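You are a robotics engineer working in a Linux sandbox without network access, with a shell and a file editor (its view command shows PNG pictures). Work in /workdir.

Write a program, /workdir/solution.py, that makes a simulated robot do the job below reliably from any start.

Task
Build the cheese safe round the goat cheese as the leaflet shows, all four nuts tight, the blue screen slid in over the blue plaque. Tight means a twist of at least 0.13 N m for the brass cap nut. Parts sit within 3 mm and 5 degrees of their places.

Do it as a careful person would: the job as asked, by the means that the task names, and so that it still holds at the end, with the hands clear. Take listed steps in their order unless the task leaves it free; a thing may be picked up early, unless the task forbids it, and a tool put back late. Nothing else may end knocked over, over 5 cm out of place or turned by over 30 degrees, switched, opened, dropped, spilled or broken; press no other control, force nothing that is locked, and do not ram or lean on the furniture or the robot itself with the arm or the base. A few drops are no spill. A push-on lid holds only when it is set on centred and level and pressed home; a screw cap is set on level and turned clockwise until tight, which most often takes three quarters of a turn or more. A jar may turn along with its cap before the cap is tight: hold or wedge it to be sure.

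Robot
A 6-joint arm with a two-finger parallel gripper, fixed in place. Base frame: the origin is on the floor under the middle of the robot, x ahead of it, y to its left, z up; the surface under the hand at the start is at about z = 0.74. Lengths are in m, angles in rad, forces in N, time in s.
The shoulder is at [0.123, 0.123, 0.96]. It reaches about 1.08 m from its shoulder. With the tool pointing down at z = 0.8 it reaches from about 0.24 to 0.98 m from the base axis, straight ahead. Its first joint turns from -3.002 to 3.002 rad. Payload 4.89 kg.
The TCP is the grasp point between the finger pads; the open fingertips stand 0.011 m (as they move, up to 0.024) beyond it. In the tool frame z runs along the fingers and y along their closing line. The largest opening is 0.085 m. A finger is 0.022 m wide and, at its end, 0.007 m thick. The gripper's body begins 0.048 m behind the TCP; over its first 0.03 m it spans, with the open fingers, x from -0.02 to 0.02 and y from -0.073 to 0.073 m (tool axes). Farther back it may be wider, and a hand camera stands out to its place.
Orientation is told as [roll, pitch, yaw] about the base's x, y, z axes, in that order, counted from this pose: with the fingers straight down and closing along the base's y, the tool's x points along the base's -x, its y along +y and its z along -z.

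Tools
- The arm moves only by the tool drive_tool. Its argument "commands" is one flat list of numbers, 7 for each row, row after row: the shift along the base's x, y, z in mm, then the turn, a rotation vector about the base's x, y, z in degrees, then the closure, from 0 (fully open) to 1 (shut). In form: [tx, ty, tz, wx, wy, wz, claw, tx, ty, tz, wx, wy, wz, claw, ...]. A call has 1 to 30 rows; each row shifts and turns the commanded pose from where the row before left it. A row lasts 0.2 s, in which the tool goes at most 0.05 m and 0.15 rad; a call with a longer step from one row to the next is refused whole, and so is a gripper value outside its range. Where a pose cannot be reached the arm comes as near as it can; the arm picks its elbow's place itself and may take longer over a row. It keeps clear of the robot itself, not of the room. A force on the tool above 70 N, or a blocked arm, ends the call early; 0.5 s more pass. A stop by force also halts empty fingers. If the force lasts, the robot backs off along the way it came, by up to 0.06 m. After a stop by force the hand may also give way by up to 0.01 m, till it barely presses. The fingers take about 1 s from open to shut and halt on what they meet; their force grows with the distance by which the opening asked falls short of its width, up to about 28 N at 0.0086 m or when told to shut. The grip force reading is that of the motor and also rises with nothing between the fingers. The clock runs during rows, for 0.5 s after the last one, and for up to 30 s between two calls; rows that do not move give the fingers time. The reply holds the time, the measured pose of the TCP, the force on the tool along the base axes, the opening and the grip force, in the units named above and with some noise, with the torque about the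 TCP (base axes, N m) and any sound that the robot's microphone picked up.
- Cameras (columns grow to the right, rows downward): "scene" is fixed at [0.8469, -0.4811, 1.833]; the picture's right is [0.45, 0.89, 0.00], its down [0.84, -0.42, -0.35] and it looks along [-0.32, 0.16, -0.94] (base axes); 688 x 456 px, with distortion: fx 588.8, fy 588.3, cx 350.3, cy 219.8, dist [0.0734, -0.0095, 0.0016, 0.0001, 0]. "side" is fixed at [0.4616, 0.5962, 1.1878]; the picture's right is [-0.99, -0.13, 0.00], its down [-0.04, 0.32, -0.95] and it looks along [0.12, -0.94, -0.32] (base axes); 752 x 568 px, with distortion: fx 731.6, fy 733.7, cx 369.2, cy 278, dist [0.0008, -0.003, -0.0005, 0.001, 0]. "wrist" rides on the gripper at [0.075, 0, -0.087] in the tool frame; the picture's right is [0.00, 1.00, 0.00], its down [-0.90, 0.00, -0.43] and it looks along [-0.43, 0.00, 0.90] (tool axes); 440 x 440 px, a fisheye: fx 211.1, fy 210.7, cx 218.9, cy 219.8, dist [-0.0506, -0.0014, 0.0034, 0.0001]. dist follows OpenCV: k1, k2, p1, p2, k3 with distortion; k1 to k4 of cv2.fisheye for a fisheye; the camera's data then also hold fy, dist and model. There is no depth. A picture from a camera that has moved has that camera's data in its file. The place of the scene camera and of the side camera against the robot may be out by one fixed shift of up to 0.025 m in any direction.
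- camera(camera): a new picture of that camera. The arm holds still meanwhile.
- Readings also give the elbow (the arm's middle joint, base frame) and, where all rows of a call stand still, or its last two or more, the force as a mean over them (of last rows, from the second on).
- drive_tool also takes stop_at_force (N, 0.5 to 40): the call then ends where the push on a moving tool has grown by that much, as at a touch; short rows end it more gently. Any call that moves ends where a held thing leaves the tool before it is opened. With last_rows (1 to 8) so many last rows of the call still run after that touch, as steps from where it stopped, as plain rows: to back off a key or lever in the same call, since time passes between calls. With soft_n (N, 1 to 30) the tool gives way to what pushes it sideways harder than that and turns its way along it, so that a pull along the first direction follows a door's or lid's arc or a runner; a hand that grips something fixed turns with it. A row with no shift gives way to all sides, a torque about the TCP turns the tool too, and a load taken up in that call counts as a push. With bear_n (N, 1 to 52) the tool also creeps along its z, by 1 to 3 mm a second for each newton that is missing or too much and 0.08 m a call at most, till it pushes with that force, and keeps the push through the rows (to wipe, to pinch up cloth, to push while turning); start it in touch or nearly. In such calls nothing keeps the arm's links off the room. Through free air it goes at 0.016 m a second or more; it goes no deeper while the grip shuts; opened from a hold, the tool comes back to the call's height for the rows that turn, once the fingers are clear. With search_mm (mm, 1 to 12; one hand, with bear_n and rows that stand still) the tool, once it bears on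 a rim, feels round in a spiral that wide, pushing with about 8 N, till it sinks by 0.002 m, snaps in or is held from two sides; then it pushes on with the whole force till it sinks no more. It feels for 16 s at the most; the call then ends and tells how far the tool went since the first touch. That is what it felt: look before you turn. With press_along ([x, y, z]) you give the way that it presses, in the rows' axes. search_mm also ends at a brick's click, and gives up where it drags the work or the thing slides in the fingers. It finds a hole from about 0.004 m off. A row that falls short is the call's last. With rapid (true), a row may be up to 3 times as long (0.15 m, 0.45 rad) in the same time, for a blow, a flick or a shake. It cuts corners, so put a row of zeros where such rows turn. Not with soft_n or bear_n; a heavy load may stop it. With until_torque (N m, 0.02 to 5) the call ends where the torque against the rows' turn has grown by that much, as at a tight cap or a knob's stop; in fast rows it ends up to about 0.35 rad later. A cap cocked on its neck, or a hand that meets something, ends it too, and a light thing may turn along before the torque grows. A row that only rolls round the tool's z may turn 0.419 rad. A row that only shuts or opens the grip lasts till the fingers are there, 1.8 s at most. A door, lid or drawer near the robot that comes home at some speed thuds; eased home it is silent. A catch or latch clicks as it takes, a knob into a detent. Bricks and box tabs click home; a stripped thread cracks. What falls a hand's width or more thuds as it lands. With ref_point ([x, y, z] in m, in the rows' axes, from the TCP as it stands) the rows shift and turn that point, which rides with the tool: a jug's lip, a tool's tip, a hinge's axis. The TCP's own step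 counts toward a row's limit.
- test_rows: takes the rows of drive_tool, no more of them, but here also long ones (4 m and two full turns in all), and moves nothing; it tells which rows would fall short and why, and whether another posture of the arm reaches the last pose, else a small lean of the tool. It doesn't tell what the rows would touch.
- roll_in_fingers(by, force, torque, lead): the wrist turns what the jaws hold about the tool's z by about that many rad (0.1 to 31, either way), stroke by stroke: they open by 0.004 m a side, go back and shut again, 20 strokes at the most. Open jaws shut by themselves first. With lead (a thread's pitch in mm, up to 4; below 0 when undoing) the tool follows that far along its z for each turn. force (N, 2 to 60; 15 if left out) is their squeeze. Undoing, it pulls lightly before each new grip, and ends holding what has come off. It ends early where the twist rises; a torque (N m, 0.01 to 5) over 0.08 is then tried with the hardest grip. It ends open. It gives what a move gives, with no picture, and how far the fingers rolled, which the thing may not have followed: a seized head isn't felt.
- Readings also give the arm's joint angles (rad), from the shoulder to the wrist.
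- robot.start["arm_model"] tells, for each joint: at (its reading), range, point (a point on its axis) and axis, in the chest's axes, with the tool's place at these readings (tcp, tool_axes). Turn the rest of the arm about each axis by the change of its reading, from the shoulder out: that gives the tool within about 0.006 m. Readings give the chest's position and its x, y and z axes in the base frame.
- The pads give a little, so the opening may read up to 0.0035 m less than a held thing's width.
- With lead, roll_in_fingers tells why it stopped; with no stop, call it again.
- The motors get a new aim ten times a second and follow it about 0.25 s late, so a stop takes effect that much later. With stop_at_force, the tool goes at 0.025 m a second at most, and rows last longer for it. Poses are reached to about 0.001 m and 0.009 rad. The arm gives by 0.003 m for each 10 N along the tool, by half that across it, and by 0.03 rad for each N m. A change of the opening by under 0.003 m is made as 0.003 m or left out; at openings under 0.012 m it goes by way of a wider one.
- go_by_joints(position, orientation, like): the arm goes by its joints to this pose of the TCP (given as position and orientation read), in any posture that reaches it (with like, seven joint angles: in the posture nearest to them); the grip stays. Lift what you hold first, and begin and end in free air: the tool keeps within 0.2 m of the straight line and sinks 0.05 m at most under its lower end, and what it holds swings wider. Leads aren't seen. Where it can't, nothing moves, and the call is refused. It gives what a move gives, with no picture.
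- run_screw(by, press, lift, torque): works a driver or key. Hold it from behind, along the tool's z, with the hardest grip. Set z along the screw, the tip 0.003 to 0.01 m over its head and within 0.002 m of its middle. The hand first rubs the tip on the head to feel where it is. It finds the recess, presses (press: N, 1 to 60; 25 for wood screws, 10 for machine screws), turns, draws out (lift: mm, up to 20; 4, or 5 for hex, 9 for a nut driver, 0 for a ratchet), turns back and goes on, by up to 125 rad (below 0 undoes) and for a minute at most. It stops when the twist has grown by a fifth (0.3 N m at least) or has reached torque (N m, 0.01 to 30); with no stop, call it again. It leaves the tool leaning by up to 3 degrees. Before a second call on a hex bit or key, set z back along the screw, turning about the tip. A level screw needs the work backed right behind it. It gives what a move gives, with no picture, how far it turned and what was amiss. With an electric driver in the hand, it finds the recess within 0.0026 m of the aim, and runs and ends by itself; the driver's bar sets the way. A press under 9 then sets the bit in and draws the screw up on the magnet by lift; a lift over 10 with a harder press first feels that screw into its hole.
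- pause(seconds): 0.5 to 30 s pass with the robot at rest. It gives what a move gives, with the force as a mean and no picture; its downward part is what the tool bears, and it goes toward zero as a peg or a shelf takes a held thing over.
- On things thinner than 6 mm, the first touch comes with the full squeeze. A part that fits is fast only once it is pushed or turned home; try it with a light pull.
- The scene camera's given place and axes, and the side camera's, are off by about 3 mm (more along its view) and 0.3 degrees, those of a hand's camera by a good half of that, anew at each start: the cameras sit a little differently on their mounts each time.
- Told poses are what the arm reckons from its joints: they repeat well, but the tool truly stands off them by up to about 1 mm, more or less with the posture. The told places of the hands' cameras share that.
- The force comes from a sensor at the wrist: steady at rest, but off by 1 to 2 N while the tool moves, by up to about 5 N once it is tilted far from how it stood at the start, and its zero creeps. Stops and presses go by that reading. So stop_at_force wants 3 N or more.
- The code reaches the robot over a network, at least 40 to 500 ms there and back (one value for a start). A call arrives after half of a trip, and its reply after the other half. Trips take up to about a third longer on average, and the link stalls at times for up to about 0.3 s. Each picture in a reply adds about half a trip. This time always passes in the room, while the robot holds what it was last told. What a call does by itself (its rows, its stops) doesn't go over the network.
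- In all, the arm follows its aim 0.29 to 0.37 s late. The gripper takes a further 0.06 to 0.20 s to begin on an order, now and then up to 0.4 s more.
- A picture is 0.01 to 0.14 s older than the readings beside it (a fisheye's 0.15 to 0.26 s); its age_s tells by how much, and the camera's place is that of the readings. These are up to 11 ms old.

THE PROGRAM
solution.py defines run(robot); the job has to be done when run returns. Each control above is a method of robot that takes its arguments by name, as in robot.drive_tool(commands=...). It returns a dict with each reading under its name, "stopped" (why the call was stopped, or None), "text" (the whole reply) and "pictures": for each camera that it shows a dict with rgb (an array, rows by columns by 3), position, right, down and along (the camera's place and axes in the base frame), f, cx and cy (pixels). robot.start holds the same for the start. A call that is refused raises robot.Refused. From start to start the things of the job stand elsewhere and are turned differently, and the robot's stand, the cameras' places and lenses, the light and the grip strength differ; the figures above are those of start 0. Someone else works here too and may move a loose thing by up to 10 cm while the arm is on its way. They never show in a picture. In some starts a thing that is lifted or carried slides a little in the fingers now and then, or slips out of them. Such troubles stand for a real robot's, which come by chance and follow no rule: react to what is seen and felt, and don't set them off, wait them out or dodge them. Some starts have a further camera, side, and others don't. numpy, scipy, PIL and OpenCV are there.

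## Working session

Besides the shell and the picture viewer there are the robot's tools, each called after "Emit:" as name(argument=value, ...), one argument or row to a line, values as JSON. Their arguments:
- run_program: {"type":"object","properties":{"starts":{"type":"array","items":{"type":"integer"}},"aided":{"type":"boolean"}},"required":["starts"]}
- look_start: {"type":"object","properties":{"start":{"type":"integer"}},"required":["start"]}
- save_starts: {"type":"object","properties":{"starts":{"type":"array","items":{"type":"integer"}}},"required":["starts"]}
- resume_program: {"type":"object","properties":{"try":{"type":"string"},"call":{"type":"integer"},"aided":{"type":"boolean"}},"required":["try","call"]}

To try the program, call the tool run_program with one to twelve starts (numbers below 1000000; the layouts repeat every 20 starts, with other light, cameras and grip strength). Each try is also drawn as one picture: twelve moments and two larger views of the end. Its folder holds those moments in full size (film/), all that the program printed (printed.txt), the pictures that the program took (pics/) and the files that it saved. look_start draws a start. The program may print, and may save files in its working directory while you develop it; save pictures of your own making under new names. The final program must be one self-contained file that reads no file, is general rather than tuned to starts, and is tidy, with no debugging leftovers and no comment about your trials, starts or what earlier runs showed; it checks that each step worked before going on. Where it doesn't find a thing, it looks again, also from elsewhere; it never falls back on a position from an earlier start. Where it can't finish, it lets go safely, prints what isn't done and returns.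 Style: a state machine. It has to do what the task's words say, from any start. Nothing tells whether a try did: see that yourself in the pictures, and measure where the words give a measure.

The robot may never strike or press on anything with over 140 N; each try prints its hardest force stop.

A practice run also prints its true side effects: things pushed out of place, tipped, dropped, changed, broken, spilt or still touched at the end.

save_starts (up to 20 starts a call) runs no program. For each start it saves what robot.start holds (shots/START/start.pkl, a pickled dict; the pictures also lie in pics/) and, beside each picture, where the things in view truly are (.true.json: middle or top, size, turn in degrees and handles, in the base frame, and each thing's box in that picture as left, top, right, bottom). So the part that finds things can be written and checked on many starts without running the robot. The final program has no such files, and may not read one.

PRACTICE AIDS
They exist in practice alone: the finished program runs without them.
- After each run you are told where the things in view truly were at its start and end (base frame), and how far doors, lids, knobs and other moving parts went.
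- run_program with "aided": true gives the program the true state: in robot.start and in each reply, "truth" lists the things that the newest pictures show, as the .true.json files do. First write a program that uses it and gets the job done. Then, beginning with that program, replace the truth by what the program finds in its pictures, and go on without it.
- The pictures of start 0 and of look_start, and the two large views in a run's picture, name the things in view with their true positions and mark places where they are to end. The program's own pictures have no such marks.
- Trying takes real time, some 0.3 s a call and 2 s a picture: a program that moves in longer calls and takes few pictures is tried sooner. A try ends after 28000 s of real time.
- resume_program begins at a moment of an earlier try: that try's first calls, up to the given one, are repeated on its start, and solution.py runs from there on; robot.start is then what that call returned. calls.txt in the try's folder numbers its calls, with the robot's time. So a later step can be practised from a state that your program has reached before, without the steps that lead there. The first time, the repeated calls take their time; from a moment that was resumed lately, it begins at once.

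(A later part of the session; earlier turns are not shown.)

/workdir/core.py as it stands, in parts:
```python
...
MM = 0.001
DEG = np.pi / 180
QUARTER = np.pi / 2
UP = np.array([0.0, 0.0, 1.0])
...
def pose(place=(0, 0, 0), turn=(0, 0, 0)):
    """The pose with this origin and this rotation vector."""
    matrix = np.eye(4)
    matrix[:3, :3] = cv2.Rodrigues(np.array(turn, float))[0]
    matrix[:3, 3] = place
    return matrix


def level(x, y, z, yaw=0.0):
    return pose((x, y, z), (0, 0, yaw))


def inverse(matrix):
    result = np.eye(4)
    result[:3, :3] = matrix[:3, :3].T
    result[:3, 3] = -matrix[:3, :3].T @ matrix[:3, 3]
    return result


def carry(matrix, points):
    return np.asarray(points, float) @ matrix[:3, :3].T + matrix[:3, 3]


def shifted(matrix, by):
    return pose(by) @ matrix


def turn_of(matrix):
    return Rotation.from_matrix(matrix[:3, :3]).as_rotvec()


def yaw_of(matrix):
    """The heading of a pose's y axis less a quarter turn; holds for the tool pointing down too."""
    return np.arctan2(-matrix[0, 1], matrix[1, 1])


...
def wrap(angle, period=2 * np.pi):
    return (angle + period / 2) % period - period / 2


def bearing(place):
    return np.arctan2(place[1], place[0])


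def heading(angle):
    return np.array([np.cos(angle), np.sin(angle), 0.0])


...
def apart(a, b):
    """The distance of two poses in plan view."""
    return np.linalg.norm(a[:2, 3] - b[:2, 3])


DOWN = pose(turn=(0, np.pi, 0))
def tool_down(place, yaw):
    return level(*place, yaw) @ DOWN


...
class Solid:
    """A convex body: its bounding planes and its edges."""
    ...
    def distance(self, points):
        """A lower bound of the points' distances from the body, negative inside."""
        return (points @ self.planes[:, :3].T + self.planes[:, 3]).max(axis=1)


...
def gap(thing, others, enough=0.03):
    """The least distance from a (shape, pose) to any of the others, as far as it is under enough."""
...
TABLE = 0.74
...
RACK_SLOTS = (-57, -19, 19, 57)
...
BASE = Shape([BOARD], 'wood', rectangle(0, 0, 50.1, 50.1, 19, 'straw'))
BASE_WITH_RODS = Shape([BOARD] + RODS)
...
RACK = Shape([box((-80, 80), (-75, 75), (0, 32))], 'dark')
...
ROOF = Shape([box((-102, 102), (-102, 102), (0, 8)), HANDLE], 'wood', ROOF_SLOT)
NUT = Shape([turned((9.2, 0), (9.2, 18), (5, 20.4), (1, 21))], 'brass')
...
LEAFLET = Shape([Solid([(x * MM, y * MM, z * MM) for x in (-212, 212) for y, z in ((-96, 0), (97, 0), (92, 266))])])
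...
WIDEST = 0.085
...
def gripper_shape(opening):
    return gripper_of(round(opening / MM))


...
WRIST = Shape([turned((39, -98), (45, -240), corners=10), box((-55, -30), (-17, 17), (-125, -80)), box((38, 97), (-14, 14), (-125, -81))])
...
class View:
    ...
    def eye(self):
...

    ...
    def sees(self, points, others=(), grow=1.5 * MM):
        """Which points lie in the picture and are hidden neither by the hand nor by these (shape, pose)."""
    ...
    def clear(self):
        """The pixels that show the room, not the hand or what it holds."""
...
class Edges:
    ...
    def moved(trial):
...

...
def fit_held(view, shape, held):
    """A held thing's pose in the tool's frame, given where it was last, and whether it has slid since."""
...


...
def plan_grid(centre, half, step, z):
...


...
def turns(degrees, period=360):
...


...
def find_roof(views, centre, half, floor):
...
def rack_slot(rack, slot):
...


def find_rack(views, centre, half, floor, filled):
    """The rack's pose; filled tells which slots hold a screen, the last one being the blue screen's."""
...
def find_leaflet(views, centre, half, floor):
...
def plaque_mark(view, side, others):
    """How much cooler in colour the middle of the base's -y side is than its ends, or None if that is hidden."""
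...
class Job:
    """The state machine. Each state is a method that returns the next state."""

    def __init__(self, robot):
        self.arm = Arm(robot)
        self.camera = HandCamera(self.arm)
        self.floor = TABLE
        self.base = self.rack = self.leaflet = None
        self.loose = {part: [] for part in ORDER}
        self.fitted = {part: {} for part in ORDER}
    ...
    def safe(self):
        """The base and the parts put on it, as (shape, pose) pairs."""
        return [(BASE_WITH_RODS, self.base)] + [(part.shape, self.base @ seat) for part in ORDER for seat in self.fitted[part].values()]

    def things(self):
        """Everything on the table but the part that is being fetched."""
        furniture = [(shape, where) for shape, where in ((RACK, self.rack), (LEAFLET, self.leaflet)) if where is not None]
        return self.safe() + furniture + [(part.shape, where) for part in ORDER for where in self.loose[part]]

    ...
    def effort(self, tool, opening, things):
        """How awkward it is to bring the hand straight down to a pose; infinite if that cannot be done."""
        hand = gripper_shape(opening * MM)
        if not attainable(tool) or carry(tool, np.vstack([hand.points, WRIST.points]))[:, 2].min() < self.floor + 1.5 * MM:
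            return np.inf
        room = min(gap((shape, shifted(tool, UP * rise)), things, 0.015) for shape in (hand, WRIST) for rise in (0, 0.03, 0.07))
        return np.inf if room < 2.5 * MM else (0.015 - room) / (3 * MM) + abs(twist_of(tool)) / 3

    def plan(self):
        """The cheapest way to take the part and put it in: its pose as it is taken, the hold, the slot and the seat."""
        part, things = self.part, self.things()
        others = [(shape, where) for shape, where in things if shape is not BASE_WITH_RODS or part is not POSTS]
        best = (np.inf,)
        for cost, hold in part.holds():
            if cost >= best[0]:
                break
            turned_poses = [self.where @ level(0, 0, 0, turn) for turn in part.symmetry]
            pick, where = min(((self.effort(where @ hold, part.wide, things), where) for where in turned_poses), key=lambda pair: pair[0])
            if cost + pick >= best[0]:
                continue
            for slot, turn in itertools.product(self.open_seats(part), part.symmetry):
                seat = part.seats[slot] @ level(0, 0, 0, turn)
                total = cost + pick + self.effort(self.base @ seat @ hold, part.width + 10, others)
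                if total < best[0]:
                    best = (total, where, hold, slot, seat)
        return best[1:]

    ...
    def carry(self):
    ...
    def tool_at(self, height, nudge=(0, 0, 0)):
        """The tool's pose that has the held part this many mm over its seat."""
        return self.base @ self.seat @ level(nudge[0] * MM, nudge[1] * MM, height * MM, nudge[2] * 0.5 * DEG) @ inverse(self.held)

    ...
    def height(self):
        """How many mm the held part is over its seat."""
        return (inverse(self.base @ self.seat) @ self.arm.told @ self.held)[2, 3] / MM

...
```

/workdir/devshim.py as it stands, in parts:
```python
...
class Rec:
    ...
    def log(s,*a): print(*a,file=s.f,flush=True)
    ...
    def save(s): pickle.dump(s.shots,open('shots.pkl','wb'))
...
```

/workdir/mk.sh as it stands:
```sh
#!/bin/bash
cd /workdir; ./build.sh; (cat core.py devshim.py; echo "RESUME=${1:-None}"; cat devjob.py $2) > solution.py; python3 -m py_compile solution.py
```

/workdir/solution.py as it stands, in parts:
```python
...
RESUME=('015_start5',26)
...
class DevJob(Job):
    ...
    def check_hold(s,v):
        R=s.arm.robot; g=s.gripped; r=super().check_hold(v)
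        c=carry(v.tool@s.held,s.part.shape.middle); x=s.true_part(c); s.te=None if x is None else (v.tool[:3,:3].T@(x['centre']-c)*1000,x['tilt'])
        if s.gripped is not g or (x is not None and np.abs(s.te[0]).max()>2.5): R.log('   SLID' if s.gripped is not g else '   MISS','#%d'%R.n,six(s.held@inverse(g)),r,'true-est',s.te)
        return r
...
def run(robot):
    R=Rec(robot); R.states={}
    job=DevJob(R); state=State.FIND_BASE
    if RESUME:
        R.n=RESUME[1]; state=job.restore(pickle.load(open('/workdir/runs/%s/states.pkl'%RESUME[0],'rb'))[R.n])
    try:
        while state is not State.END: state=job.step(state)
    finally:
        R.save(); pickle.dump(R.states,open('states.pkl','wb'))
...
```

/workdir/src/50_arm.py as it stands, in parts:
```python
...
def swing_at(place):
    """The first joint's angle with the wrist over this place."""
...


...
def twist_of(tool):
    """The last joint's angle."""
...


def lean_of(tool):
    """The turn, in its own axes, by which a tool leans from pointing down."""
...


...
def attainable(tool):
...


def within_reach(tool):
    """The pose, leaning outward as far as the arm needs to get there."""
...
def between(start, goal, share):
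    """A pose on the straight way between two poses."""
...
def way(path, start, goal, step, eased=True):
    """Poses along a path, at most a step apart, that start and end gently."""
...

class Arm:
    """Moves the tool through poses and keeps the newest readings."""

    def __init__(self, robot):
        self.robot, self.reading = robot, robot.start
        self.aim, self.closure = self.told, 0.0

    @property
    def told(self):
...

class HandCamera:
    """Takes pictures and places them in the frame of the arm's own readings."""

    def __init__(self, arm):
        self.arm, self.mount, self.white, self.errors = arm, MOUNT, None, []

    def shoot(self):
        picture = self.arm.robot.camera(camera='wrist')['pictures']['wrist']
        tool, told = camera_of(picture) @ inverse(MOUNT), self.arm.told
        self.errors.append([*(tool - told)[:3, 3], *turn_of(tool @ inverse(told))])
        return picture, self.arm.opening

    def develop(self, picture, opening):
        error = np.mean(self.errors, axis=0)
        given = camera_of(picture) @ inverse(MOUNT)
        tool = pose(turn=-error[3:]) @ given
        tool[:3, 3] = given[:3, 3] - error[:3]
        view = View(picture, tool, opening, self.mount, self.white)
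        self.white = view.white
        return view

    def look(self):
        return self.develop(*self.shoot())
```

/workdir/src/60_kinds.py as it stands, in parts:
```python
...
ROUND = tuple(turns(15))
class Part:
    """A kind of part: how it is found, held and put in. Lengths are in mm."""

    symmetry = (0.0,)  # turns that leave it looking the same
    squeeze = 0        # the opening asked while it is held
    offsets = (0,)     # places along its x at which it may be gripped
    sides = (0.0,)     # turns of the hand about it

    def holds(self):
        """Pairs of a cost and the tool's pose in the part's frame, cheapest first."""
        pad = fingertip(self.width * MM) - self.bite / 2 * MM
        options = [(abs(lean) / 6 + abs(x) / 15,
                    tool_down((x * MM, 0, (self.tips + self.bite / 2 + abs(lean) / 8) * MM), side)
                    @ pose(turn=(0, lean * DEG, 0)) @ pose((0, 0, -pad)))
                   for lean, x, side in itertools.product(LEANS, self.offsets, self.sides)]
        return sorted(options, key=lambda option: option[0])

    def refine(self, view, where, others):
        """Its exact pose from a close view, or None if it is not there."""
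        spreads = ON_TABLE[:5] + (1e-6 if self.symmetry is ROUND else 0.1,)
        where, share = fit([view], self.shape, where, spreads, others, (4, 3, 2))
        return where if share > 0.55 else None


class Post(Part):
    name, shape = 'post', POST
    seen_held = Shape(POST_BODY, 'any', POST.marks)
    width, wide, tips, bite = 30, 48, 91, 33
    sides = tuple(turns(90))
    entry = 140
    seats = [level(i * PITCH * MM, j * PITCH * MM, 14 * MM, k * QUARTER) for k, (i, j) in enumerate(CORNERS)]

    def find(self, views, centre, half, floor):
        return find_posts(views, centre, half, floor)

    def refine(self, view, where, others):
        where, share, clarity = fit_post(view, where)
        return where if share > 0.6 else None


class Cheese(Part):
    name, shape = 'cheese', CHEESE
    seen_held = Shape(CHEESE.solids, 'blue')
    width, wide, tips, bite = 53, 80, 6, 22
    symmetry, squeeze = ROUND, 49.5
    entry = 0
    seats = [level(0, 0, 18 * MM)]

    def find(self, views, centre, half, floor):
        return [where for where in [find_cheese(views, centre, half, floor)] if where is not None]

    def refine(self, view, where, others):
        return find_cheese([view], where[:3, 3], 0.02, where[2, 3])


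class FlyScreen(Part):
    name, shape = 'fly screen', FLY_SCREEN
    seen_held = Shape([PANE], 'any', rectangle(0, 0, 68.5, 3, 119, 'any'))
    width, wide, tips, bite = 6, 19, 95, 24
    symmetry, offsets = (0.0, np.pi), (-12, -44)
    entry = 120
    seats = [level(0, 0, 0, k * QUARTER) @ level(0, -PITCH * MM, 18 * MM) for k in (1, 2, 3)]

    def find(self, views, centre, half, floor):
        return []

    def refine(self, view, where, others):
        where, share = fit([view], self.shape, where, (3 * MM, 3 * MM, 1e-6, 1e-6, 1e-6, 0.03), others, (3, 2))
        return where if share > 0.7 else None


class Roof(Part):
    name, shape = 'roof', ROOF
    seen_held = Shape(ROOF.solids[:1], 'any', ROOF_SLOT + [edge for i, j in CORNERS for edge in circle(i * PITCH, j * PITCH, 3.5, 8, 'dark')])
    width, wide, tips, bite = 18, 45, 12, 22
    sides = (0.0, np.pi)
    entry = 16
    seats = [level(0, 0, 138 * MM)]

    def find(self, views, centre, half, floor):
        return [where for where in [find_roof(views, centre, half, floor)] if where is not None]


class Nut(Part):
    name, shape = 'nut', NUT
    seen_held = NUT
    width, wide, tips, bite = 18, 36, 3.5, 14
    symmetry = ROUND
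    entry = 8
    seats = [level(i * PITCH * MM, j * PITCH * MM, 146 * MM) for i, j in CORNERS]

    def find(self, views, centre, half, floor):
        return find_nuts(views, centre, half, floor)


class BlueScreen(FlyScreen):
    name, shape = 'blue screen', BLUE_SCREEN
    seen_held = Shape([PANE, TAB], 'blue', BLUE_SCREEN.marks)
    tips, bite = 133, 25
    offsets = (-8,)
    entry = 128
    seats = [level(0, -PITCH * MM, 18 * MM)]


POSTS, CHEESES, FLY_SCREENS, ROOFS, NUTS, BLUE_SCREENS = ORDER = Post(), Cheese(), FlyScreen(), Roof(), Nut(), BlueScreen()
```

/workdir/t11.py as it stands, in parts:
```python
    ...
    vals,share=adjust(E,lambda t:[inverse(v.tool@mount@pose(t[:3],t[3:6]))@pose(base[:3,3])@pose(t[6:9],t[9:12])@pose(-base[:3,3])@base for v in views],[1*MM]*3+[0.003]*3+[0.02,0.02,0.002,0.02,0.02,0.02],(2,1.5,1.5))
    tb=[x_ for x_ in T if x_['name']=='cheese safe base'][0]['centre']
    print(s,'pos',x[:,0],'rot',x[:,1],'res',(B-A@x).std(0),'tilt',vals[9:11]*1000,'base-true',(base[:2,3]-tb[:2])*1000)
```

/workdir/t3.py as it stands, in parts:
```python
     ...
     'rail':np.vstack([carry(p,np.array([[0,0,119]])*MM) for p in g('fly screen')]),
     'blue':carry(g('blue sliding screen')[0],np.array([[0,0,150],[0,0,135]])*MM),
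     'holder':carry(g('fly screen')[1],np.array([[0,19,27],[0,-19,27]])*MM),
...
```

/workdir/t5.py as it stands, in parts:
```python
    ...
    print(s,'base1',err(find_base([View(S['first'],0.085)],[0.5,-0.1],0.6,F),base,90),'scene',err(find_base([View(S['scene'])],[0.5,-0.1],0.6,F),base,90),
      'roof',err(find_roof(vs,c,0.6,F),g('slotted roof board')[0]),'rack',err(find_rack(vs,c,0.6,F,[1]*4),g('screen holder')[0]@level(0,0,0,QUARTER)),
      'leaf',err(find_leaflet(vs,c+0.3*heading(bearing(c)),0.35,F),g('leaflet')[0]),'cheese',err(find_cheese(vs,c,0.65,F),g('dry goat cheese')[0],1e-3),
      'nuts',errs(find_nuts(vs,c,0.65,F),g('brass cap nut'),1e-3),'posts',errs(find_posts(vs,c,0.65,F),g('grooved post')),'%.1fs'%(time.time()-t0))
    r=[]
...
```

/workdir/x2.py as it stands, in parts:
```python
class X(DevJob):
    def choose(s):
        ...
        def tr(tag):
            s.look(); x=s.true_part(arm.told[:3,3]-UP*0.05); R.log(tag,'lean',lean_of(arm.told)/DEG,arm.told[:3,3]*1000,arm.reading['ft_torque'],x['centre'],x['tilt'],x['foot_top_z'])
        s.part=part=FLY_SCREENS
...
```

```bash
cd /workdir && mkdir -p old && cp -r src old/src_ctx3 && python3 - <<'EOF'
import re
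p='src/50_arm.py'; s=open(p).read()
a=s.index('class Arm:'); b=s.index('class HandCamera:')
new='''class Setback(Exception):
    """A step did not go as planned."""


class Arm:
    """Moves the tool through poses and keeps the newest readings."""

    def __init__(self, robot):
        self.robot, self.reading = robot, robot.start
        self.aim, self.closure = self.told, 0.0

    @property
    def told(self):
        turn = Rotation.from_euler('xyz', self.reading['orientation']).as_rotvec()
        return pose(self.reading['position'], turn) @ DOWN

    @property
    def opening(self):
        return self.reading['gripper_width']

    def send(self, poses, **options):
        """One call with a row for each pose. Returns why it was stopped, if it was."""
        stations = [self.aim] + poses
        rows = [[*((b - a)[:3, 3] / MM), *(turn_of(b @ inverse(a)) / DEG), self.closure] for a, b in zip(stations, poses)]
        self.reading = self.robot.drive_tool(commands=np.round(rows, 4).ravel().tolist(), **options)
        return self.reading['stopped']

    def drive(self, poses, **options):
        """Goes through these poses. Tells whether it got there without the touch that the options ask for."""
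        for first in range(0, len(poses), 30):
            start, batch = self.aim, poses[first:first + 30]
            stopped = self.send(batch, **options)
            if stopped and "row's line" in stopped:
                line = (batch[-1] - start)[:3, 3]
                self.aim = between(start, batch[-1], (self.told - start)[:3, 3] @ line / max(line @ line, 1e-12))
                return False
            if stopped:
                self.aim = self.told
                raise Setback(stopped)
            self.aim = batch[-1]
        self.resync()
        return True

    def resync(self):
        """Rows are relative, so the commanded pose is only known through where the tool comes to rest."""
        change = inverse(self.aim) @ self.told
        far = np.linalg.norm(change[:3, 3]) > 1.5 * MM or np.linalg.norm(turn_of(change)) > 0.01
        self.aim = between(self.aim, self.told, 1.0 if far else 0.3)

    def follow(self, poses):
        self.drive(poses + poses[-1:])

    def move(self, goal, step=0.04):
        self.follow(way(between, self.aim, goal, step))

    def rise(self, by, step=0.015):
        self.move(within_reach(shifted(self.aim, UP * by)), step)

    def creep(self, goal, force=4, step=2 * MM):
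        """Goes slowly and stops at a touch. Tells whether the goal was reached without one."""
        return self.drive(way(between, self.aim, goal, step, eased=False), stop_at_force=force)

    def settle(self, goal, tip):
        """Corrects the pose in small steps, so that a point given in the tool's frame comes to lie as at the goal."""
        for attempt in range(4):
            told = self.told
            turn, miss = turn_of(goal @ inverse(told)), carry(goal, tip) - carry(told, tip)
            if attempt < 2 and np.abs(turn).max() > 0.0055:
                self.move(goal @ inverse(told) @ self.aim, 5 * MM)
            elif np.abs(miss[:2]).max() > 0.55 * MM or abs(miss[2]) > 1.5 * MM:
                self.move(shifted(self.aim, miss), 5 * MM)
            else:
                break

    def feel_in(self, width):
        """Bears down and feels round in a spiral, this many mm wide, for a way in."""
        self.send([self.aim], bear_n=7, search_mm=width, press_along=[0, 0, -1])
        self.aim = self.told

    def roll(self, **options):
        """Turns what lies between the fingers. Returns how far, and whether the twist asked for was reached."""
        self.reading = self.robot.roll_in_fingers(**options)
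        self.aim = self.told
        return abs(self.reading['fingers rolled']), 'rose to the torque' in (self.reading['stopped'] or '')

    def route(self, goal, height):
        """Poses that rise to a height, swing over the goal and sink to it."""
        above_start, above_goal = (shifted(where, UP * max(height - where[2, 3], 0)) for where in (self.aim, goal))
        poses = []
        for path, start, end in ((between, self.aim, above_start), (swung, above_start, above_goal), (between, above_goal, goal)):
            if not np.allclose(start, end, atol=1e-4):
                poses += way(lambda *ends: within_reach(path(*ends)), start, end, 0.044)
        return poses or [goal]

    def set_opening(self, opening):
        self.closure = float(np.interp(opening / MM, (0, 8.4, 17.1, 25.2, 42.3, 64.4, 85), (1, 0.9, 0.8, 0.7, 0.5, 0.25, 0)))

    def grip(self, opening):
        self.set_opening(opening)
        self.drive([self.aim] * 3)


'''
open(p,'w').write(s[:a]+new+s[b:])

p='src/60_kinds.py'; s=open(p).read()
s=s.replace("""    sides = (0.0,)     # turns of the hand about it
""","""    sides = (0.0,)     # turns of the hand about it
    leeway = 4         # how far it may slide in the fingers before it is gripped anew
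    seated = 2.2       # the height over its seat at which it counts as put in
""")
s=s.replace("    entry = 140\n","    entry, leeway = 140, 10\n")
s=s.replace("    entry = 0\n","    entry, leeway = 0, 15\n")
s=s.replace("    entry = 8\n","    entry, seated = 8, 7\n")
s=s.replace("    entry = 16\n","    entry, seated = 16, 3\n")
s=s.replace("(0.0, np.pi), (-12, -44)","(0.0, np.pi), (0, -44)")
s=s.replace("    offsets = (-8,)\n","    offsets = (0,)\n")
open(p,'w').write(s)
EOF
cat > src/70_job.py <<'EOF'


# ---------------------------------------------------------------- the job

State = enum.Enum('State', 'FIND_BASE CALIBRATE SURVEY FIND_PLAQUE CHOOSE LOCATE GRASP LIFT ALIGN INSERT '
                           'RELEASE FASTEN VERIFY PARK RECOVER INSPECT GIVE_UP END')

HEADROOM = 0.195  # over the table; clears everything but the leaflet
TIGHT = 0.22      # N m
PATIENCE = 12     # setbacks allowed between one part and the next


class Job:
    """The state machine. Each state is a method that returns the next state."""

    def __init__(self, robot):
        self.arm = Arm(robot)
        self.camera = HandCamera(self.arm)
        self.floor = TABLE
        self.base = self.rack = self.leaflet = self.ground = None
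        self.is_oriented = False
        self.loose = {part: [] for part in ORDER}
        self.fitted = {part: {} for part in ORDER}
        self.part = self.where = self.slot = self.seat = None
        self.held = self.gripped = None
        self.setbacks = 0

    def run(self):
        state = State.FIND_BASE
        while state is not State.END:
            state = self.step(state)

    def step(self, state):
        try:
            return getattr(self, state.name.lower())()
        except (Setback, self.arm.robot.Refused) as reason:
            return State.END if state is State.GIVE_UP else self.retry(State.RECOVER, reason)

    def retry(self, state, reason):
        """Counts a setback and goes on with this state, unless there have been too many."""
        print(f'{self.part.name if self.part else "base"}: {reason}')
        self.setbacks += 1
        return state if self.setbacks <= PATIENCE else State.GIVE_UP

    # ------------------------------------------------ what is known

    def safe(self):
        """The base and the parts put on it, as (shape, pose) pairs."""
        return [(BASE_WITH_RODS, self.base)] + [(part.shape, self.base @ seat) for part in ORDER for seat in self.fitted[part].values()]

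    def things(self):
        """Everything on the table but the part that is being fetched."""
        furniture = [(shape, where) for shape, where in ((RACK, self.rack), (LEAFLET, self.leaflet)) if where is not None]
        return self.safe() + furniture + [(part.shape, where) for part in ORDER for where in self.loose[part]]

    def open_seats(self, part):
        return [slot for slot in range(len(part.seats)) if slot not in self.fitted[part]]

    def next_part(self):
        return next((part for part in ORDER if self.open_seats(part)), None)

    def on_safe(self, where):
        return np.abs((inverse(self.base) @ where)[:2, 3]).max() < 0.11

    def in_rack(self, where):
        return self.rack is not None and apart(where, self.rack) < 0.075

    def spot(self, part, views, centre, half):
        """The parts of a kind that stand on the table in these views."""
        safe = self.safe()
        return [where for where in part.find(views, centre, half, self.floor) if not self.on_safe(where)
                and any(view.sees(carry(where, [part.shape.middle]), safe)[0] for view in views)]

    def track_rack(self, views, centre, half):
        """Finds the rack again and moves the screens in it along."""
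        screens = [(part, index) for part in (FLY_SCREENS, BLUE_SCREENS) for index, where in enumerate(self.loose[part]) if self.in_rack(where)]
        places = [(inverse(self.rack) @ self.loose[part][index])[1, 3] / MM for part, index in screens]
        slots = [int(np.argmin(np.abs(np.subtract(RACK_SLOTS, place)))) for place in places]
        rack = find_rack(views, centre, half, self.floor, [slot in slots or self.rack is None for slot in range(4)])
        if rack is not None:
            if self.rack is None:
                self.loose[FLY_SCREENS], self.loose[BLUE_SCREENS] = [rack_slot(rack, slot) for slot in range(3)], [rack_slot(rack, 3)]
            for (part, index), slot in zip(screens, slots):
                self.loose[part][index] = rack_slot(rack, slot)
            self.rack = rack

    def track_safe(self, view, others=()):
        """Refines the base's pose from a view of it or of its roof. Tells whether it was seen."""
        spreads = (3 * MM, 3 * MM, 0.5 * MM, 1e-6, 1e-6, 0.03)
        shape, seat = (ROOF, self.fitted[ROOFS][0]) if self.fitted[ROOFS] else (BASE, np.eye(4))
        hiding = [thing for thing in self.safe()[1:] if thing[0] is not shape] + list(others)
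        where, share = fit([view], shape, self.base @ seat, spreads, hiding, (4, 3, 2))
        if share > 0.6:
            self.base = where @ inverse(seat)
        return share > 0.6

    def refind_safe(self):
        """Looks for the safe from above, where it was and round about."""
        view = self.look_down(self.base[:3, 3], 0.32)
        if self.track_safe(view):
            return
        seat = self.fitted[ROOFS].get(0)
        found = (find_base([view], self.base[:3, 3], 0.15, self.floor) if seat is None
                 else find_roof([view], self.base[:3, 3], 0.15, self.floor + seat[2, 3]))
        if found is None:
            raise Setback('the safe is not seen')
        self.base = level(*found[:2, 3], self.floor, yaw_of(self.base) + wrap(yaw_of(found) - yaw_of(self.base), QUARTER))

    # ------------------------------------------------ planning

    def effort(self, tool, opening, things):
        """How awkward it is to bring the hand straight down to a pose; infinite if that cannot be done."""
        hand = gripper_shape(opening * MM)
        if not attainable(tool) or carry(tool, np.vstack([hand.points, WRIST.points]))[:, 2].min() < self.floor + 1.5 * MM:
            return np.inf
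        room = min(gap((shape, shifted(tool, UP * rise)), things, 0.015) for shape in (hand, WRIST) for rise in (0, 0.03, 0.07))
        return np.inf if room < 2.5 * MM else (0.015 - room) / (3 * MM) + abs(twist_of(tool)) / 3

    def plan(self):
        """The cheapest way to take the part and put it in: its pose as it is taken, the hold, the slot and the seat.

        Where no hold serves for both, there is no slot, and the part is to be parked and gripped anew.
        """
        part, things = self.part, self.things()
        best, detour = (np.inf,), 20
        for cost, hold in part.holds():
            if cost >= best[0]:
                break
            alike = [self.where @ level(0, 0, 0, turn) for turn in part.symmetry]
            pick, where = min(((self.effort(where @ hold, part.wide, things), where) for where in alike), key=lambda pair: pair[0])
            if cost + pick >= best[0]:
                continue
            if cost + pick + detour < best[0]:
                best = (cost + pick + detour, where, hold, None, None)
            for slot, turn in itertools.product(self.open_seats(part), part.symmetry):
                seat = part.seats[slot] @ level(0, 0, 0, turn)
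                total = cost + pick + self.effort(self.base @ seat @ hold, part.width + 10, things)
                if total < best[0]:
                    best = (total, where, hold, slot, seat)
        return best[1:]

    def parking_place(self):
        """An upright pose for the held part on the table, well away from everything else."""
        places = plan_grid(self.base[:3, 3], 0.5, 0.02, self.floor + 0.01).reshape(-1, 3)
        reach = np.linalg.norm(places[:, :2], axis=1)
        places = places[(self.ground.distance(places) < 0) & (reach > 0.42) & (reach < 0.8)]
        things = self.things()
        room = np.min([solid.distance(carry(inverse(where), places)) for shape, where in things for solid in shape.solids], axis=0)
        merit = np.minimum(room, self.part.shape.radius + 0.05) - 0.05 * np.linalg.norm(places - self.arm.aim[:3, 3], axis=1)
        for place in places[np.argsort(-merit)[:12]]:
            options = [level(*place[:2], self.floor, yaw) for yaw in turns(15)]
            costs = [self.effort(where @ inverse(self.held), self.part.wide, things)
                     + (0.06 - gap((self.part.shape, where), things, 0.06)) / (10 * MM) for where in options]
            if min(costs) < 8:
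                return options[np.argmin(costs)]
        raise Setback('there is no room to put it down')

    # ------------------------------------------------ moving and looking

    def look(self):
        return self.camera.look()

    def near_leaflet(self, tool):
        load = [(gripper_shape(WIDEST), tool), (WRIST, tool)] + ([] if self.held is None else [(self.part.shape, tool @ self.held)])
        return self.leaflet is not None and min(gap(thing, [(LEAFLET, self.leaflet)]) for thing in load) < 0.025

    def cruising_height(self):
        """The tool's height at which it and its load pass over the things on the table."""
        if self.held is None:
            return self.floor + HEADROOM + 0.025
        points = carry(self.held, self.part.shape.points)
        hanging = np.linalg.norm(points, axis=1) + 0.01 if isinstance(self.part, FlyScreen) else points[:, 2]
        return self.floor + HEADROOM + hanging.max()

    def travel(self, goal):
        height = self.cruising_height()
        poses = self.arm.route(goal, height)
        if any(self.near_leaflet(tool) for tool in poses if tool[2, 3] > height - MM):
            poses = self.arm.route(goal, height + 0.11)
        self.arm.follow(poses)

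    def look_down(self, place, height, yaw=None):
        """A picture from over a place, with the tool at least this high over the table."""
        tool = tool_down((place[0], place[1], self.floor + height), bearing(place) if yaw is None else yaw)
        while self.near_leaflet(within_reach(tool)):
            tool = shifted(tool, UP * 0.03)
        self.travel(tool)
        return self.look()

    # ------------------------------------------------ the part in the hand

    def holding(self):
        return abs(self.arm.opening / MM - self.part.width) < 2.5

    def check_hold(self, view):
        """Updates the part's pose in the hand. Tells whether it is still held well enough to be put in.

        A screen stands edge on to the hand camera, so that its slides only show by touch.
        """
        if not self.holding():
            raise Setback('it has left the fingers')
        if not isinstance(self.part, FlyScreen):
            self.held = fit_held(view, self.part.seen_held, self.held)[0]
        change = self.held @ inverse(self.gripped)
        return np.linalg.norm(change[:3, 3]) < self.part.leeway * MM and np.linalg.norm(turn_of(change)) < 5 * DEG

    def feel_hold(self, rest):
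        """Finds how a screen hangs in the fingers by touching the table with it at several leans."""
        slides = np.array(np.meshgrid(np.arange(-24, 25) * MM, np.arange(-6, 31) * MM, np.arange(-50, 50.1, 0.5) * DEG)).reshape(3, -1)
        costs = (slides[0] / (8 * MM)) ** 2 + (slides[1] / (20 * MM)) ** 2 + (slides[2] / (30 * DEG)) ** 2
        sines, cosines = np.sin(slides[2]), np.cos(slides[2])
        corners = np.array([(x * cosines + z * sines + slides[0], y + 0 * sines, z * cosines - x * sines + slides[1])
                            for x, y, z in carry(self.gripped, [(-68.5 * MM, 0, 0), (68.5 * MM, 0, 0)])])
        for lean in np.array((12, -12, 14, -14, 6, -6)) * DEG:
            tool = rest @ inverse(self.held) @ pose(turn=(0, lean, 0))
            drops = -np.einsum('j,cjs->cs', tool[2, :3], corners).min(axis=0)
            start = self.floor + drops[costs < costs.min() + 16].max() + 0.015
            self.arm.move(shifted(tool, UP * (max(start, self.arm.aim[2, 3]) - tool[2, 3])))
            self.arm.move(shifted(tool, UP * (start - tool[2, 3])))
            if self.arm.creep(shifted(tool, UP * (self.floor + 0.07 - tool[2, 3]))):
                raise Setback('it does not touch the table')
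            told = self.arm.told
            costs = costs + ((told[2, 3] + np.einsum('j,cjs->cs', told[2, :3], corners).min(axis=0) - self.floor) / (0.7 * MM)) ** 2
            x, z, pitch = slides[:, np.argmin(costs)]
            self.held = pose((x, 0, z), (0, pitch, 0)) @ self.gripped
            self.arm.rise(0.035)

    def tool_at(self, height):
        """The tool's pose that has the held part this many mm over its seat."""
        return self.base @ self.seat @ level(0, 0, height * MM) @ inverse(self.held)

    def height(self):
        """How many mm the held part is over its seat."""
        return (inverse(self.base @ self.seat) @ self.arm.told @ self.held)[2, 3] / MM

    def aim_at(self, height):
        self.arm.settle(self.tool_at(height), self.held[:3, 3])

    def measure(self):
        """Looks at the held part and at the safe. Tells whether the hold is good and whether the safe was seen."""
        view = self.look()
        is_held_well = self.check_hold(view)
        return is_held_well, self.track_safe(view, [(self.part.shape, view.tool @ self.held)]) or self.part is ROOFS

    def lower(self):
        """Goes straight down until the part touches, slowly where it may."""
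        for mark, step in ((self.part.entry - 17, 1), (8, 3), (-5, 1)):
            if -5 <= mark < self.height() - 1:
                if not self.arm.creep(shifted(self.arm.aim, UP * (mark - self.height()) * MM), 4, step * MM):
                    break

    def let_go(self, opening):
        self.arm.grip(opening * MM)
        self.held = None
        self.arm.rise(0.04)

    # ------------------------------------------------ states

    def find_base(self):
        for station in [self.arm.aim[:3, 3]] + [0.6 * heading(angle) for angle in (-0.6, 0.1, -1.2, 0.7)]:
            self.base = find_base([self.look_down(station, 0.38)], station, 0.6, self.floor)
            if self.base is not None:
                return State.CALIBRATE
        return State.GIVE_UP

    def calibrate(self):
        """Measures the base, the table's height and the hand camera's place on the tool."""
        self.travel(tool_down(self.base[:3, 3] + UP * 0.32, bearing(self.base[:3, 3])))
        shots = [self.camera.shoot()]
        base = find_base([self.camera.develop(*shots[0])], self.base[:3, 3], 0.15, self.floor)
        if base is None:
            return self.retry(State.FIND_BASE, 'it is not where it was')
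        for twist in (135, 45, -45, -135):
            self.arm.follow(self.arm.route(tool_down(base[:3, 3] + UP * 0.19, swing_at(base[:3, 3]) - twist * DEG), 0))
            shots.append(self.camera.shoot())
        mount, base, share = calibrate([self.camera.develop(*shot) for shot in shots], base)
        if share < 0.8:
            return self.retry(State.FIND_BASE, 'its pictures do not agree')
        self.camera.mount, self.base, self.floor = mount, base, base[2, 3]
        return State.SURVEY

    def survey(self):
        """Looks over the table, from more places as long as something is missing."""
        centre, views = self.base[:3, 3], []
        radius = np.clip(np.linalg.norm(centre[:2]) + 0.1, 0.55, 0.72)
        wanted = [part for part in ORDER if self.open_seats(part)]
        for outward, sweep in ((0, (0.55, 0, -0.55)), (-0.17, (-0.9, -0.3, 0.3, 0.9)), (0.13, (0.8, 0.3, -0.3, -0.8))):
            views += [self.look_down((radius + outward) * heading(bearing(centre) + turn), 0.38) for turn in sweep]
            if self.leaflet is None:
                self.leaflet = find_leaflet(views, centre + 0.3 * heading(bearing(centre)), 0.35, self.floor)
            self.track_rack(views, centre, 0.6)
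            for part in wanted:
                if not isinstance(part, FlyScreen):
                    self.loose[part] = self.spot(part, views, centre, 0.65)
            if all(len(self.loose[part]) >= len(self.open_seats(part)) for part in wanted):
                break
        if self.ground is None:
            corners = np.vstack([carry(where, shape.points) for shape, where in self.things() if shape not in (NUT, LEAFLET)])
            self.ground = Solid([(x, y, self.floor + z) for x, y, _ in corners for z in (-1, 1)])
        return State.CHOOSE if self.is_oriented else State.FIND_PLAQUE

    def find_plaque(self):
        """Turns the base's frame so that the plaque lies on its -y side."""
        sides = [self.base @ level(0, 0, 0, k * QUARTER) for k in range(4)]
        possible = []
        for side in sorted(sides, key=lambda side: side[:2, 1] @ self.base[:2, 3], reverse=True):
            place = carry(side, (0, -0.15, 0))
            twist = np.clip(wrap(swing_at(place) - yaw_of(side) - QUARTER), -2.6, 2.6)
            mark = plaque_mark(self.look_down(place, 0.225, swing_at(place) - twist), side, self.things()[1:])
            if mark is None or mark > 0.12:
                possible.append(side)
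            if mark is not None and mark > 0.3:
                possible = [side]
                break
        if len(possible) != 1:
            return self.retry(State.FIND_BASE, 'its plaque is not seen')
        self.base, self.is_oriented = possible[0], True
        return State.CHOOSE

    def choose(self):
        self.part = self.next_part()
        if self.part is None:
            return State.INSPECT
        return State.LOCATE if self.loose[self.part] else self.retry(State.SURVEY, 'none is seen')

    def locate(self):
        """Looks at the next part from above, and round about in case it has been moved."""
        part, known = self.part, self.loose[self.part]
        place = known[0][:3, 3]
        view = self.look_down(place + 0.03 * heading(bearing(place)), 0.225)
        if self.in_rack(known[0]):
            self.track_rack([view], self.rack[:3, 3], 0.12)
        expected = known.pop(0)
        found = [expected] if isinstance(part, FlyScreen) or self.on_safe(expected) else self.spot(part, [view], place, 0.13)
        found = [where for where in found if all(apart(where, other) > 0.015 for other in known)]
        self.where = part.refine(view, min(found, key=lambda where: apart(where, expected)), []) if found else None
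        return self.retry(State.CHOOSE, 'it is not where it was') if self.where is None else State.GRASP

    def grasp(self):
        part, arm = self.part, self.arm
        plan = self.plan()
        if not plan:
            self.loose[part].append(self.where)
            return self.retry(State.SURVEY, 'the hand cannot get at it')
        where, hold, self.slot, self.seat = plan
        arm.set_opening(part.wide * MM)
        self.travel(shifted(where @ hold, UP * (part.bite + 20) * MM))
        exact = part.refine(self.look(), where, [])
        if exact is not None and part.symmetry is ROUND:
            exact = level(*exact[:3, 3], yaw_of(where))
        if exact is None or apart(exact, where) > 5 * MM or abs(wrap(yaw_of(exact) - yaw_of(where))) > 6 * DEG:
            self.loose[part].insert(0, where)
            return self.retry(State.LOCATE, 'it has moved')
        self.where = exact
        is_down = arm.creep(exact @ hold, 6, 5 * MM)
        if is_down:
            arm.grip(part.squeeze * MM)
        if not is_down or not self.holding():
            self.let_go(part.wide)
            self.loose[part].insert(0, exact)
            return self.retry(State.LOCATE, 'the fingers missed it')
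        change = inverse(self.look().tool) @ exact @ hold
        self.held = self.gripped = pose((change[0, 3], 0, change[2, 3]), (0, turn_of(change)[1], 0)) @ inverse(hold)
        return State.LIFT

    def lift(self):
        self.arm.rise(0.035, 0.012)
        if not self.check_hold(self.look()):
            return self.retry(State.PARK, 'it has slid in the fingers')
        return State.PARK if self.seat is None else State.ALIGN

    def align(self):
        """Brings the part over its seat, close above the place where it enters."""
        tool = self.tool_at(0)
        self.travel(shifted(tool, UP * max(self.cruising_height() - tool[2, 3], (self.part.entry + 30) * MM)))
        is_held_well, is_seen = self.measure()
        if not is_seen:
            self.refind_safe()
            return self.retry(State.ALIGN, 'the safe has moved')
        if is_held_well:
            self.arm.move(self.tool_at(self.height()), 0.01)
            is_held_well = self.arm.creep(self.tool_at(self.part.entry + 5), 4, 3 * MM) and self.measure()[0]
        if not is_held_well:
            return self.retry(State.PARK, 'it has slid in the fingers')
        self.aim_at(self.part.entry + 5)
        return State.INSERT

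    def insert(self):
        """Lowers the part to its seat; where it catches, aims anew and then feels for the way in."""
        arm, part = self.arm, self.part
        for attempt in range(4):
            self.lower()
            if attempt and self.height() > part.seated:
                arm.feel_in(1.5 + attempt / 2)
                self.lower()
            if not self.holding():
                raise Setback('it has left the fingers')
            height = self.height()
            if height < part.seated or isinstance(part, FlyScreen) and height < 30 and attempt:
                return State.RELEASE
            arm.rise(3 * MM)
            view = self.look()
            self.track_safe(view, [(part.shape, view.tool @ self.held)])
            self.aim_at(height + 3)
        return self.retry(State.PARK, 'it does not go in')

    def release(self):
        if self.part is NUTS:
            self.arm.grip(28 * MM)
            self.held = None
            return State.FASTEN
        self.let_go(self.part.width + 12)
        return State.VERIFY

    def fasten(self):
        """Turns the nut that sits on its stud until it is tight."""
        arm = self.arm
        place = (self.base @ self.seat @ level(0, 0, 5.5 * MM) @ NUTS.holds()[0][1])[:3, 3]
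        arm.settle(tool_down(place, yaw_of(arm.aim)), np.array([0, 0, 0.015]))
        total, is_tight = 0.0, False
        while not is_tight and total < 70:
            rolled, is_tight = arm.roll(by=24, force=15, torque=TIGHT, lead=0.8)
            total += max(rolled, 5)
        self.let_go(28)
        if not is_tight:
            return self.retry(State.SURVEY, 'it does not get tight')
        return State.VERIFY

    def seen_at(self, view, part, seat):
        """A part's pose from its seat, or None if the view does not show it there."""
        hiding = [thing for thing in self.safe()[1:] if apart(thing[1], self.base @ seat) > 0.01 or thing[0] is not part.shape]
        play = 3 * MM if part is CHEESES else 0.7 * MM
        fits = [fit([view], part.seen_held, self.base @ seat @ level(0, 0, z * MM), (play, play, 4 * MM, 1e-6, 1e-6, 0.01), hiding, (3, 2))
                for z in ((0, 8, 16, 24) if isinstance(part, FlyScreen) else (0,))]
        where, share = max(fits, key=lambda pair: pair[1])
        return inverse(self.base @ seat) @ where if share > 0.5 else None

    def verify(self):
        part, centre = self.part, self.base[:3, 3]
        yaw = yaw_of(self.arm.aim)
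        view = self.look_down(centre + 0.03 * heading(yaw), 0.26, yaw)
        self.track_safe(view)
        off = self.seen_at(view, part, self.seat)
        self.fitted[part][self.slot] = self.seat
        if part is ROOFS and off is not None:
            self.fitted[part][self.slot] = self.seat @ level(*np.clip(off[:2, 3], -0.8 * MM, 0.8 * MM), 0)
        self.setbacks = 0
        return State.CHOOSE

    def park(self):
        """Stands the held part on the table, to be gripped anew."""
        arm, part = self.arm, self.part
        rest = self.where
        is_at_hand = apart(arm.aim @ self.held, rest) < 0.03 and not (self.in_rack(rest) or self.on_safe(rest) or self.seat is None)
        if is_at_hand:
            arm.move(shifted(rest @ inverse(self.held), UP * max((arm.aim @ self.held - rest)[2, 3], 0.01)), 0.005)
        else:
            self.travel(shifted(arm.aim, UP * max(self.cruising_height() - arm.aim[2, 3], 0)))
            self.check_hold(self.look())
            rest = self.parking_place()
            self.travel(shifted(rest @ inverse(self.held), UP * (0.09 if isinstance(part, FlyScreen) else 0.04)))
            if isinstance(part, FlyScreen):
                self.feel_hold(rest)
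            self.check_hold(self.look())
            arm.move(shifted(rest @ inverse(self.held), UP * 0.02), 0.01)
        arm.creep(shifted(rest @ inverse(self.held), UP * -6 * MM), 4, 1.5 * MM)
        self.let_go(part.wide)
        self.loose[part].insert(0, rest)
        return State.LOCATE

    def recover(self):
        """Gets clear after an unforeseen stop."""
        self.arm.grip(self.part.squeeze * MM if self.held is not None else self.arm.opening)
        if self.held is not None and self.holding():
            return State.PARK
        self.held = None
        self.arm.set_opening(WIDEST / 2)
        self.arm.rise(0.03)
        if self.ground is None:
            return State.FIND_BASE
        self.refind_safe()
        return State.SURVEY

    def inspect(self):
        self.look_down(self.base[:3, 3], 0.33)
        print('The cheese safe is built.')
        return State.END

    def give_up(self):
        print('Not done: ' + ', '.join(f'{len(self.open_seats(part))} x {part.name}' for part in ORDER if self.open_seats(part)))
        if self.held is not None and self.holding():
            self.park()
        self.arm.rise(0.05)
        return State.END


def run(robot):
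    Job(robot).run()
EOF
cat > devjob.py <<'EOF'
def tp(x): return level(x['centre'][0],x['centre'][1],x['foot_top_z'][0],x['yaw']*DEG)
TRUE={'post':'grooved post','cheese':'dry goat cheese','fly screen':'fly screen','roof':'slotted roof board','nut':'brass cap nut','blue screen':'blue sliding screen'}
def six(m): return 'None' if m is None else '(%.1f %.1f %.1f | %.0f %.0f %.0f)'%(*(m[:3,3]*1000),*(turn_of(m)*1000))
_fit=fit; SH=[]
def fit(*a,**k):
    r=_fit(*a,**k); SH.append(round(float(r[1]),2)); return r
class DevJob(Job):
    def step(s,state):
        R=s.arm.robot; R.tag=state.name+':'+(s.part.name if s.part else '')
        R.log('==',R.tag,'call',R.n,'t %.0f'%s.arm.reading['time'])
        s.dump(state); s.cur=state.name
        return super().step(state)
    def retry(s,state,reason):
        s.arm.robot.log('   RETRY',s.part and s.part.name,s.cur,'->',state.name,'#%d'%s.arm.robot.n,reason)
        if 'none is seen' in str(reason): s.setbacks+=6
        return super().retry(state,reason)
    def dump(s,state):
        d={k:v for k,v in s.__dict__.items() if k not in('arm','camera','part','loose','fitted')}
        d['cam']={k:v for k,v in s.camera.__dict__.items() if k!='arm'}
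        if d.get('ground') is not None: d['ground']=d['ground'].points
        d['_']=(state.name,ORDER.index(s.part) if s.part else None,[s.loose[p] for p in ORDER],[s.fitted[p] for p in ORDER],s.arm.aim,s.arm.closure)
        s.arm.robot.states.setdefault(s.arm.robot.n,pickle.dumps(d))
    def restore(s,b):
        d=pickle.loads(b); state,part,loose,fitted,s.arm.aim,s.arm.closure=d.pop('_'); s.camera.__dict__.update(d.pop('cam')); s.__dict__.update(d)
        if s.ground is not None: s.ground=Solid(s.ground)
        s.part=None if part is None else ORDER[part]; s.loose=dict(zip(ORDER,loose)); s.fitted=dict(zip(ORDER,fitted)); return State[state]
    def look(s):
        v=super().look(); R=s.arm.robot
        R.shots[-1].update(tool=v.tool,mount=s.camera.mount,white=s.camera.white,gripped=s.gripped,base=s.base,held=s.held,where=s.where,seat=s.seat,aim=s.arm.aim,part=s.part and s.part.name,floor=s.floor,fitted=[dict(s.fitted[p]) for p in ORDER],loose=[list(s.loose[p]) for p in ORDER],rack=s.rack,leaflet=s.leaflet)
        if s.held is not None:
            c=carry(v.tool@s.held,s.part.shape.middle); x=s.true_part(c)
            if x is not None and isinstance(s.part,FlyScreen):
                e=v.tool[:3,:3].T@(x['centre']-c)*1000
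                if np.abs(e).max()>2.5: R.log('   SCREEN OFF #%d'%R.n,e,x['tilt'])
        return v
    def true_part(s,near):
        c=[x for x in s.arm.robot.truth if x['name']==TRUE[s.part.name]]
        return min(c,key=lambda x:np.linalg.norm(np.subtract(x['centre'],near))) if c else None
    def check_hold(s,v):
        R=s.arm.robot; g=s.held; r=super().check_hold(v)
        c=carry(v.tool@s.held,s.part.shape.middle); x=s.true_part(c); s.te=None if x is None else (v.tool[:3,:3].T@(x['centre']-c)*1000,x['tilt'])
        ch=s.held@inverse(g); sl=np.linalg.norm(ch[:3,3])>0.002 or np.linalg.norm(turn_of(ch))>0.015
        if sl or (x is not None and np.abs(s.te[0]).max()>2.5 and not isinstance(s.part,FlyScreen)): R.log('   SLID' if sl else '   MISS',s.part.name,s.cur,'#%d'%R.n,six(ch),r,'true-est',s.te)
        return r
    def track_safe(s,v,others=()):
        b0=s.base; r=super().track_safe(v,others); R=s.arm.robot
        x=[x for x in R.truth if x['name']=='cheese safe base']
        R.log('   track #%d'%R.n,SH[-1],(inverse(b0)@s.base)[:3,3]*1000,'true-est',(np.array(x[0]['centre'][:2])-s.base[:2,3])*1000 if x else None)
        return r
    def lower(s):
        super().lower(); s.arm.robot.log('   lower',s.part.name,'%.1f'%s.height())
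    def seen_at(s,v,part,seat):
        SH.clear(); r=super().seen_at(v,part,seat); x=s.true_part(carry(s.base@seat,part.shape.middle))
        s.arm.robot.log('   seen',part.name,'#%d'%s.arm.robot.n,SH,six(r),'true',x and (carry(inverse(s.base@seat),x['centre'])-part.shape.middle)*1000); return r
    def feel_hold(s,rest):
        super().feel_hold(rest); s.arm.robot.log('   FELT',six(s.held@inverse(s.gripped)))
    def survey(s):
        r=super().survey(); s.arm.robot.log('   stock',[len(s.loose[p]) for p in ORDER],s.leaflet is not None); return r
    def plan(s):
        r=super().plan()
        if r and (r[2] is None or abs(r[1][0,3])>0.001): s.arm.robot.log('   plan',s.part.name,'hold x %.0f lean %.0f'%(r[1][0,3]*1000,np.degrees(lean_of(r[1])[1])),r[2])
        return r
def run(robot):
    R=Rec(robot); R.states={}
    job=DevJob(R); state=State.FIND_BASE
    if RESUME:
        R.n=RESUME[1]; state=job.restore(pickle.load(open('/workdir/runs/%s/states.pkl'%RESUME[0],'rb'))[R.n])
    try:
        while state is not State.END: state=job.step(state)
    finally:
        R.save(); pickle.dump(R.states,open('states.pkl','wb'))
EOF
./mk.sh && python3 - <<'EOF'
import pickle
S=pickle.load(open('/workdir/runs/013_start2/shots.pkl','rb'))
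for p in S:
    if 'FASTEN' in p['tag']: print({k:v for k,v in p['last'].items() if k not in('text','truth')}); break
EOF
du -sh runs; df -h /workdir | tail -1
```

```text
{'stopped': None, 'time': 596.9, 'position': [0.3295, -0.3302, 0.9183], 'orientation': [0.005, -0.009, 2.67], 'force': [0.6, -0.1, 0.5], 'mean force': [0.14, -0.03, 0.46], 'ft_torque': [0.01, 0.08, 0.0], 'gripper_width': 0.0279, 'gripper_force': 0.0, 'joint angles': [-1.201, -0.037, 0.0, 2.215, 2.176, 1.581, 2.414], 'elbow': [0.061, 0.0168, 1.3849], 'chest position': [0.0002, 0.0, 0.9601], 'chest axes': [[1.0, 0.0, 0.0], [0.0, 1.0, 0.0], [0.0, 0.0, 1.0]], 'fingers rolled': 14.992, 'strokes': 6}
909M	runs
/dev/vda        252G  2.4G   79G   3% /
```

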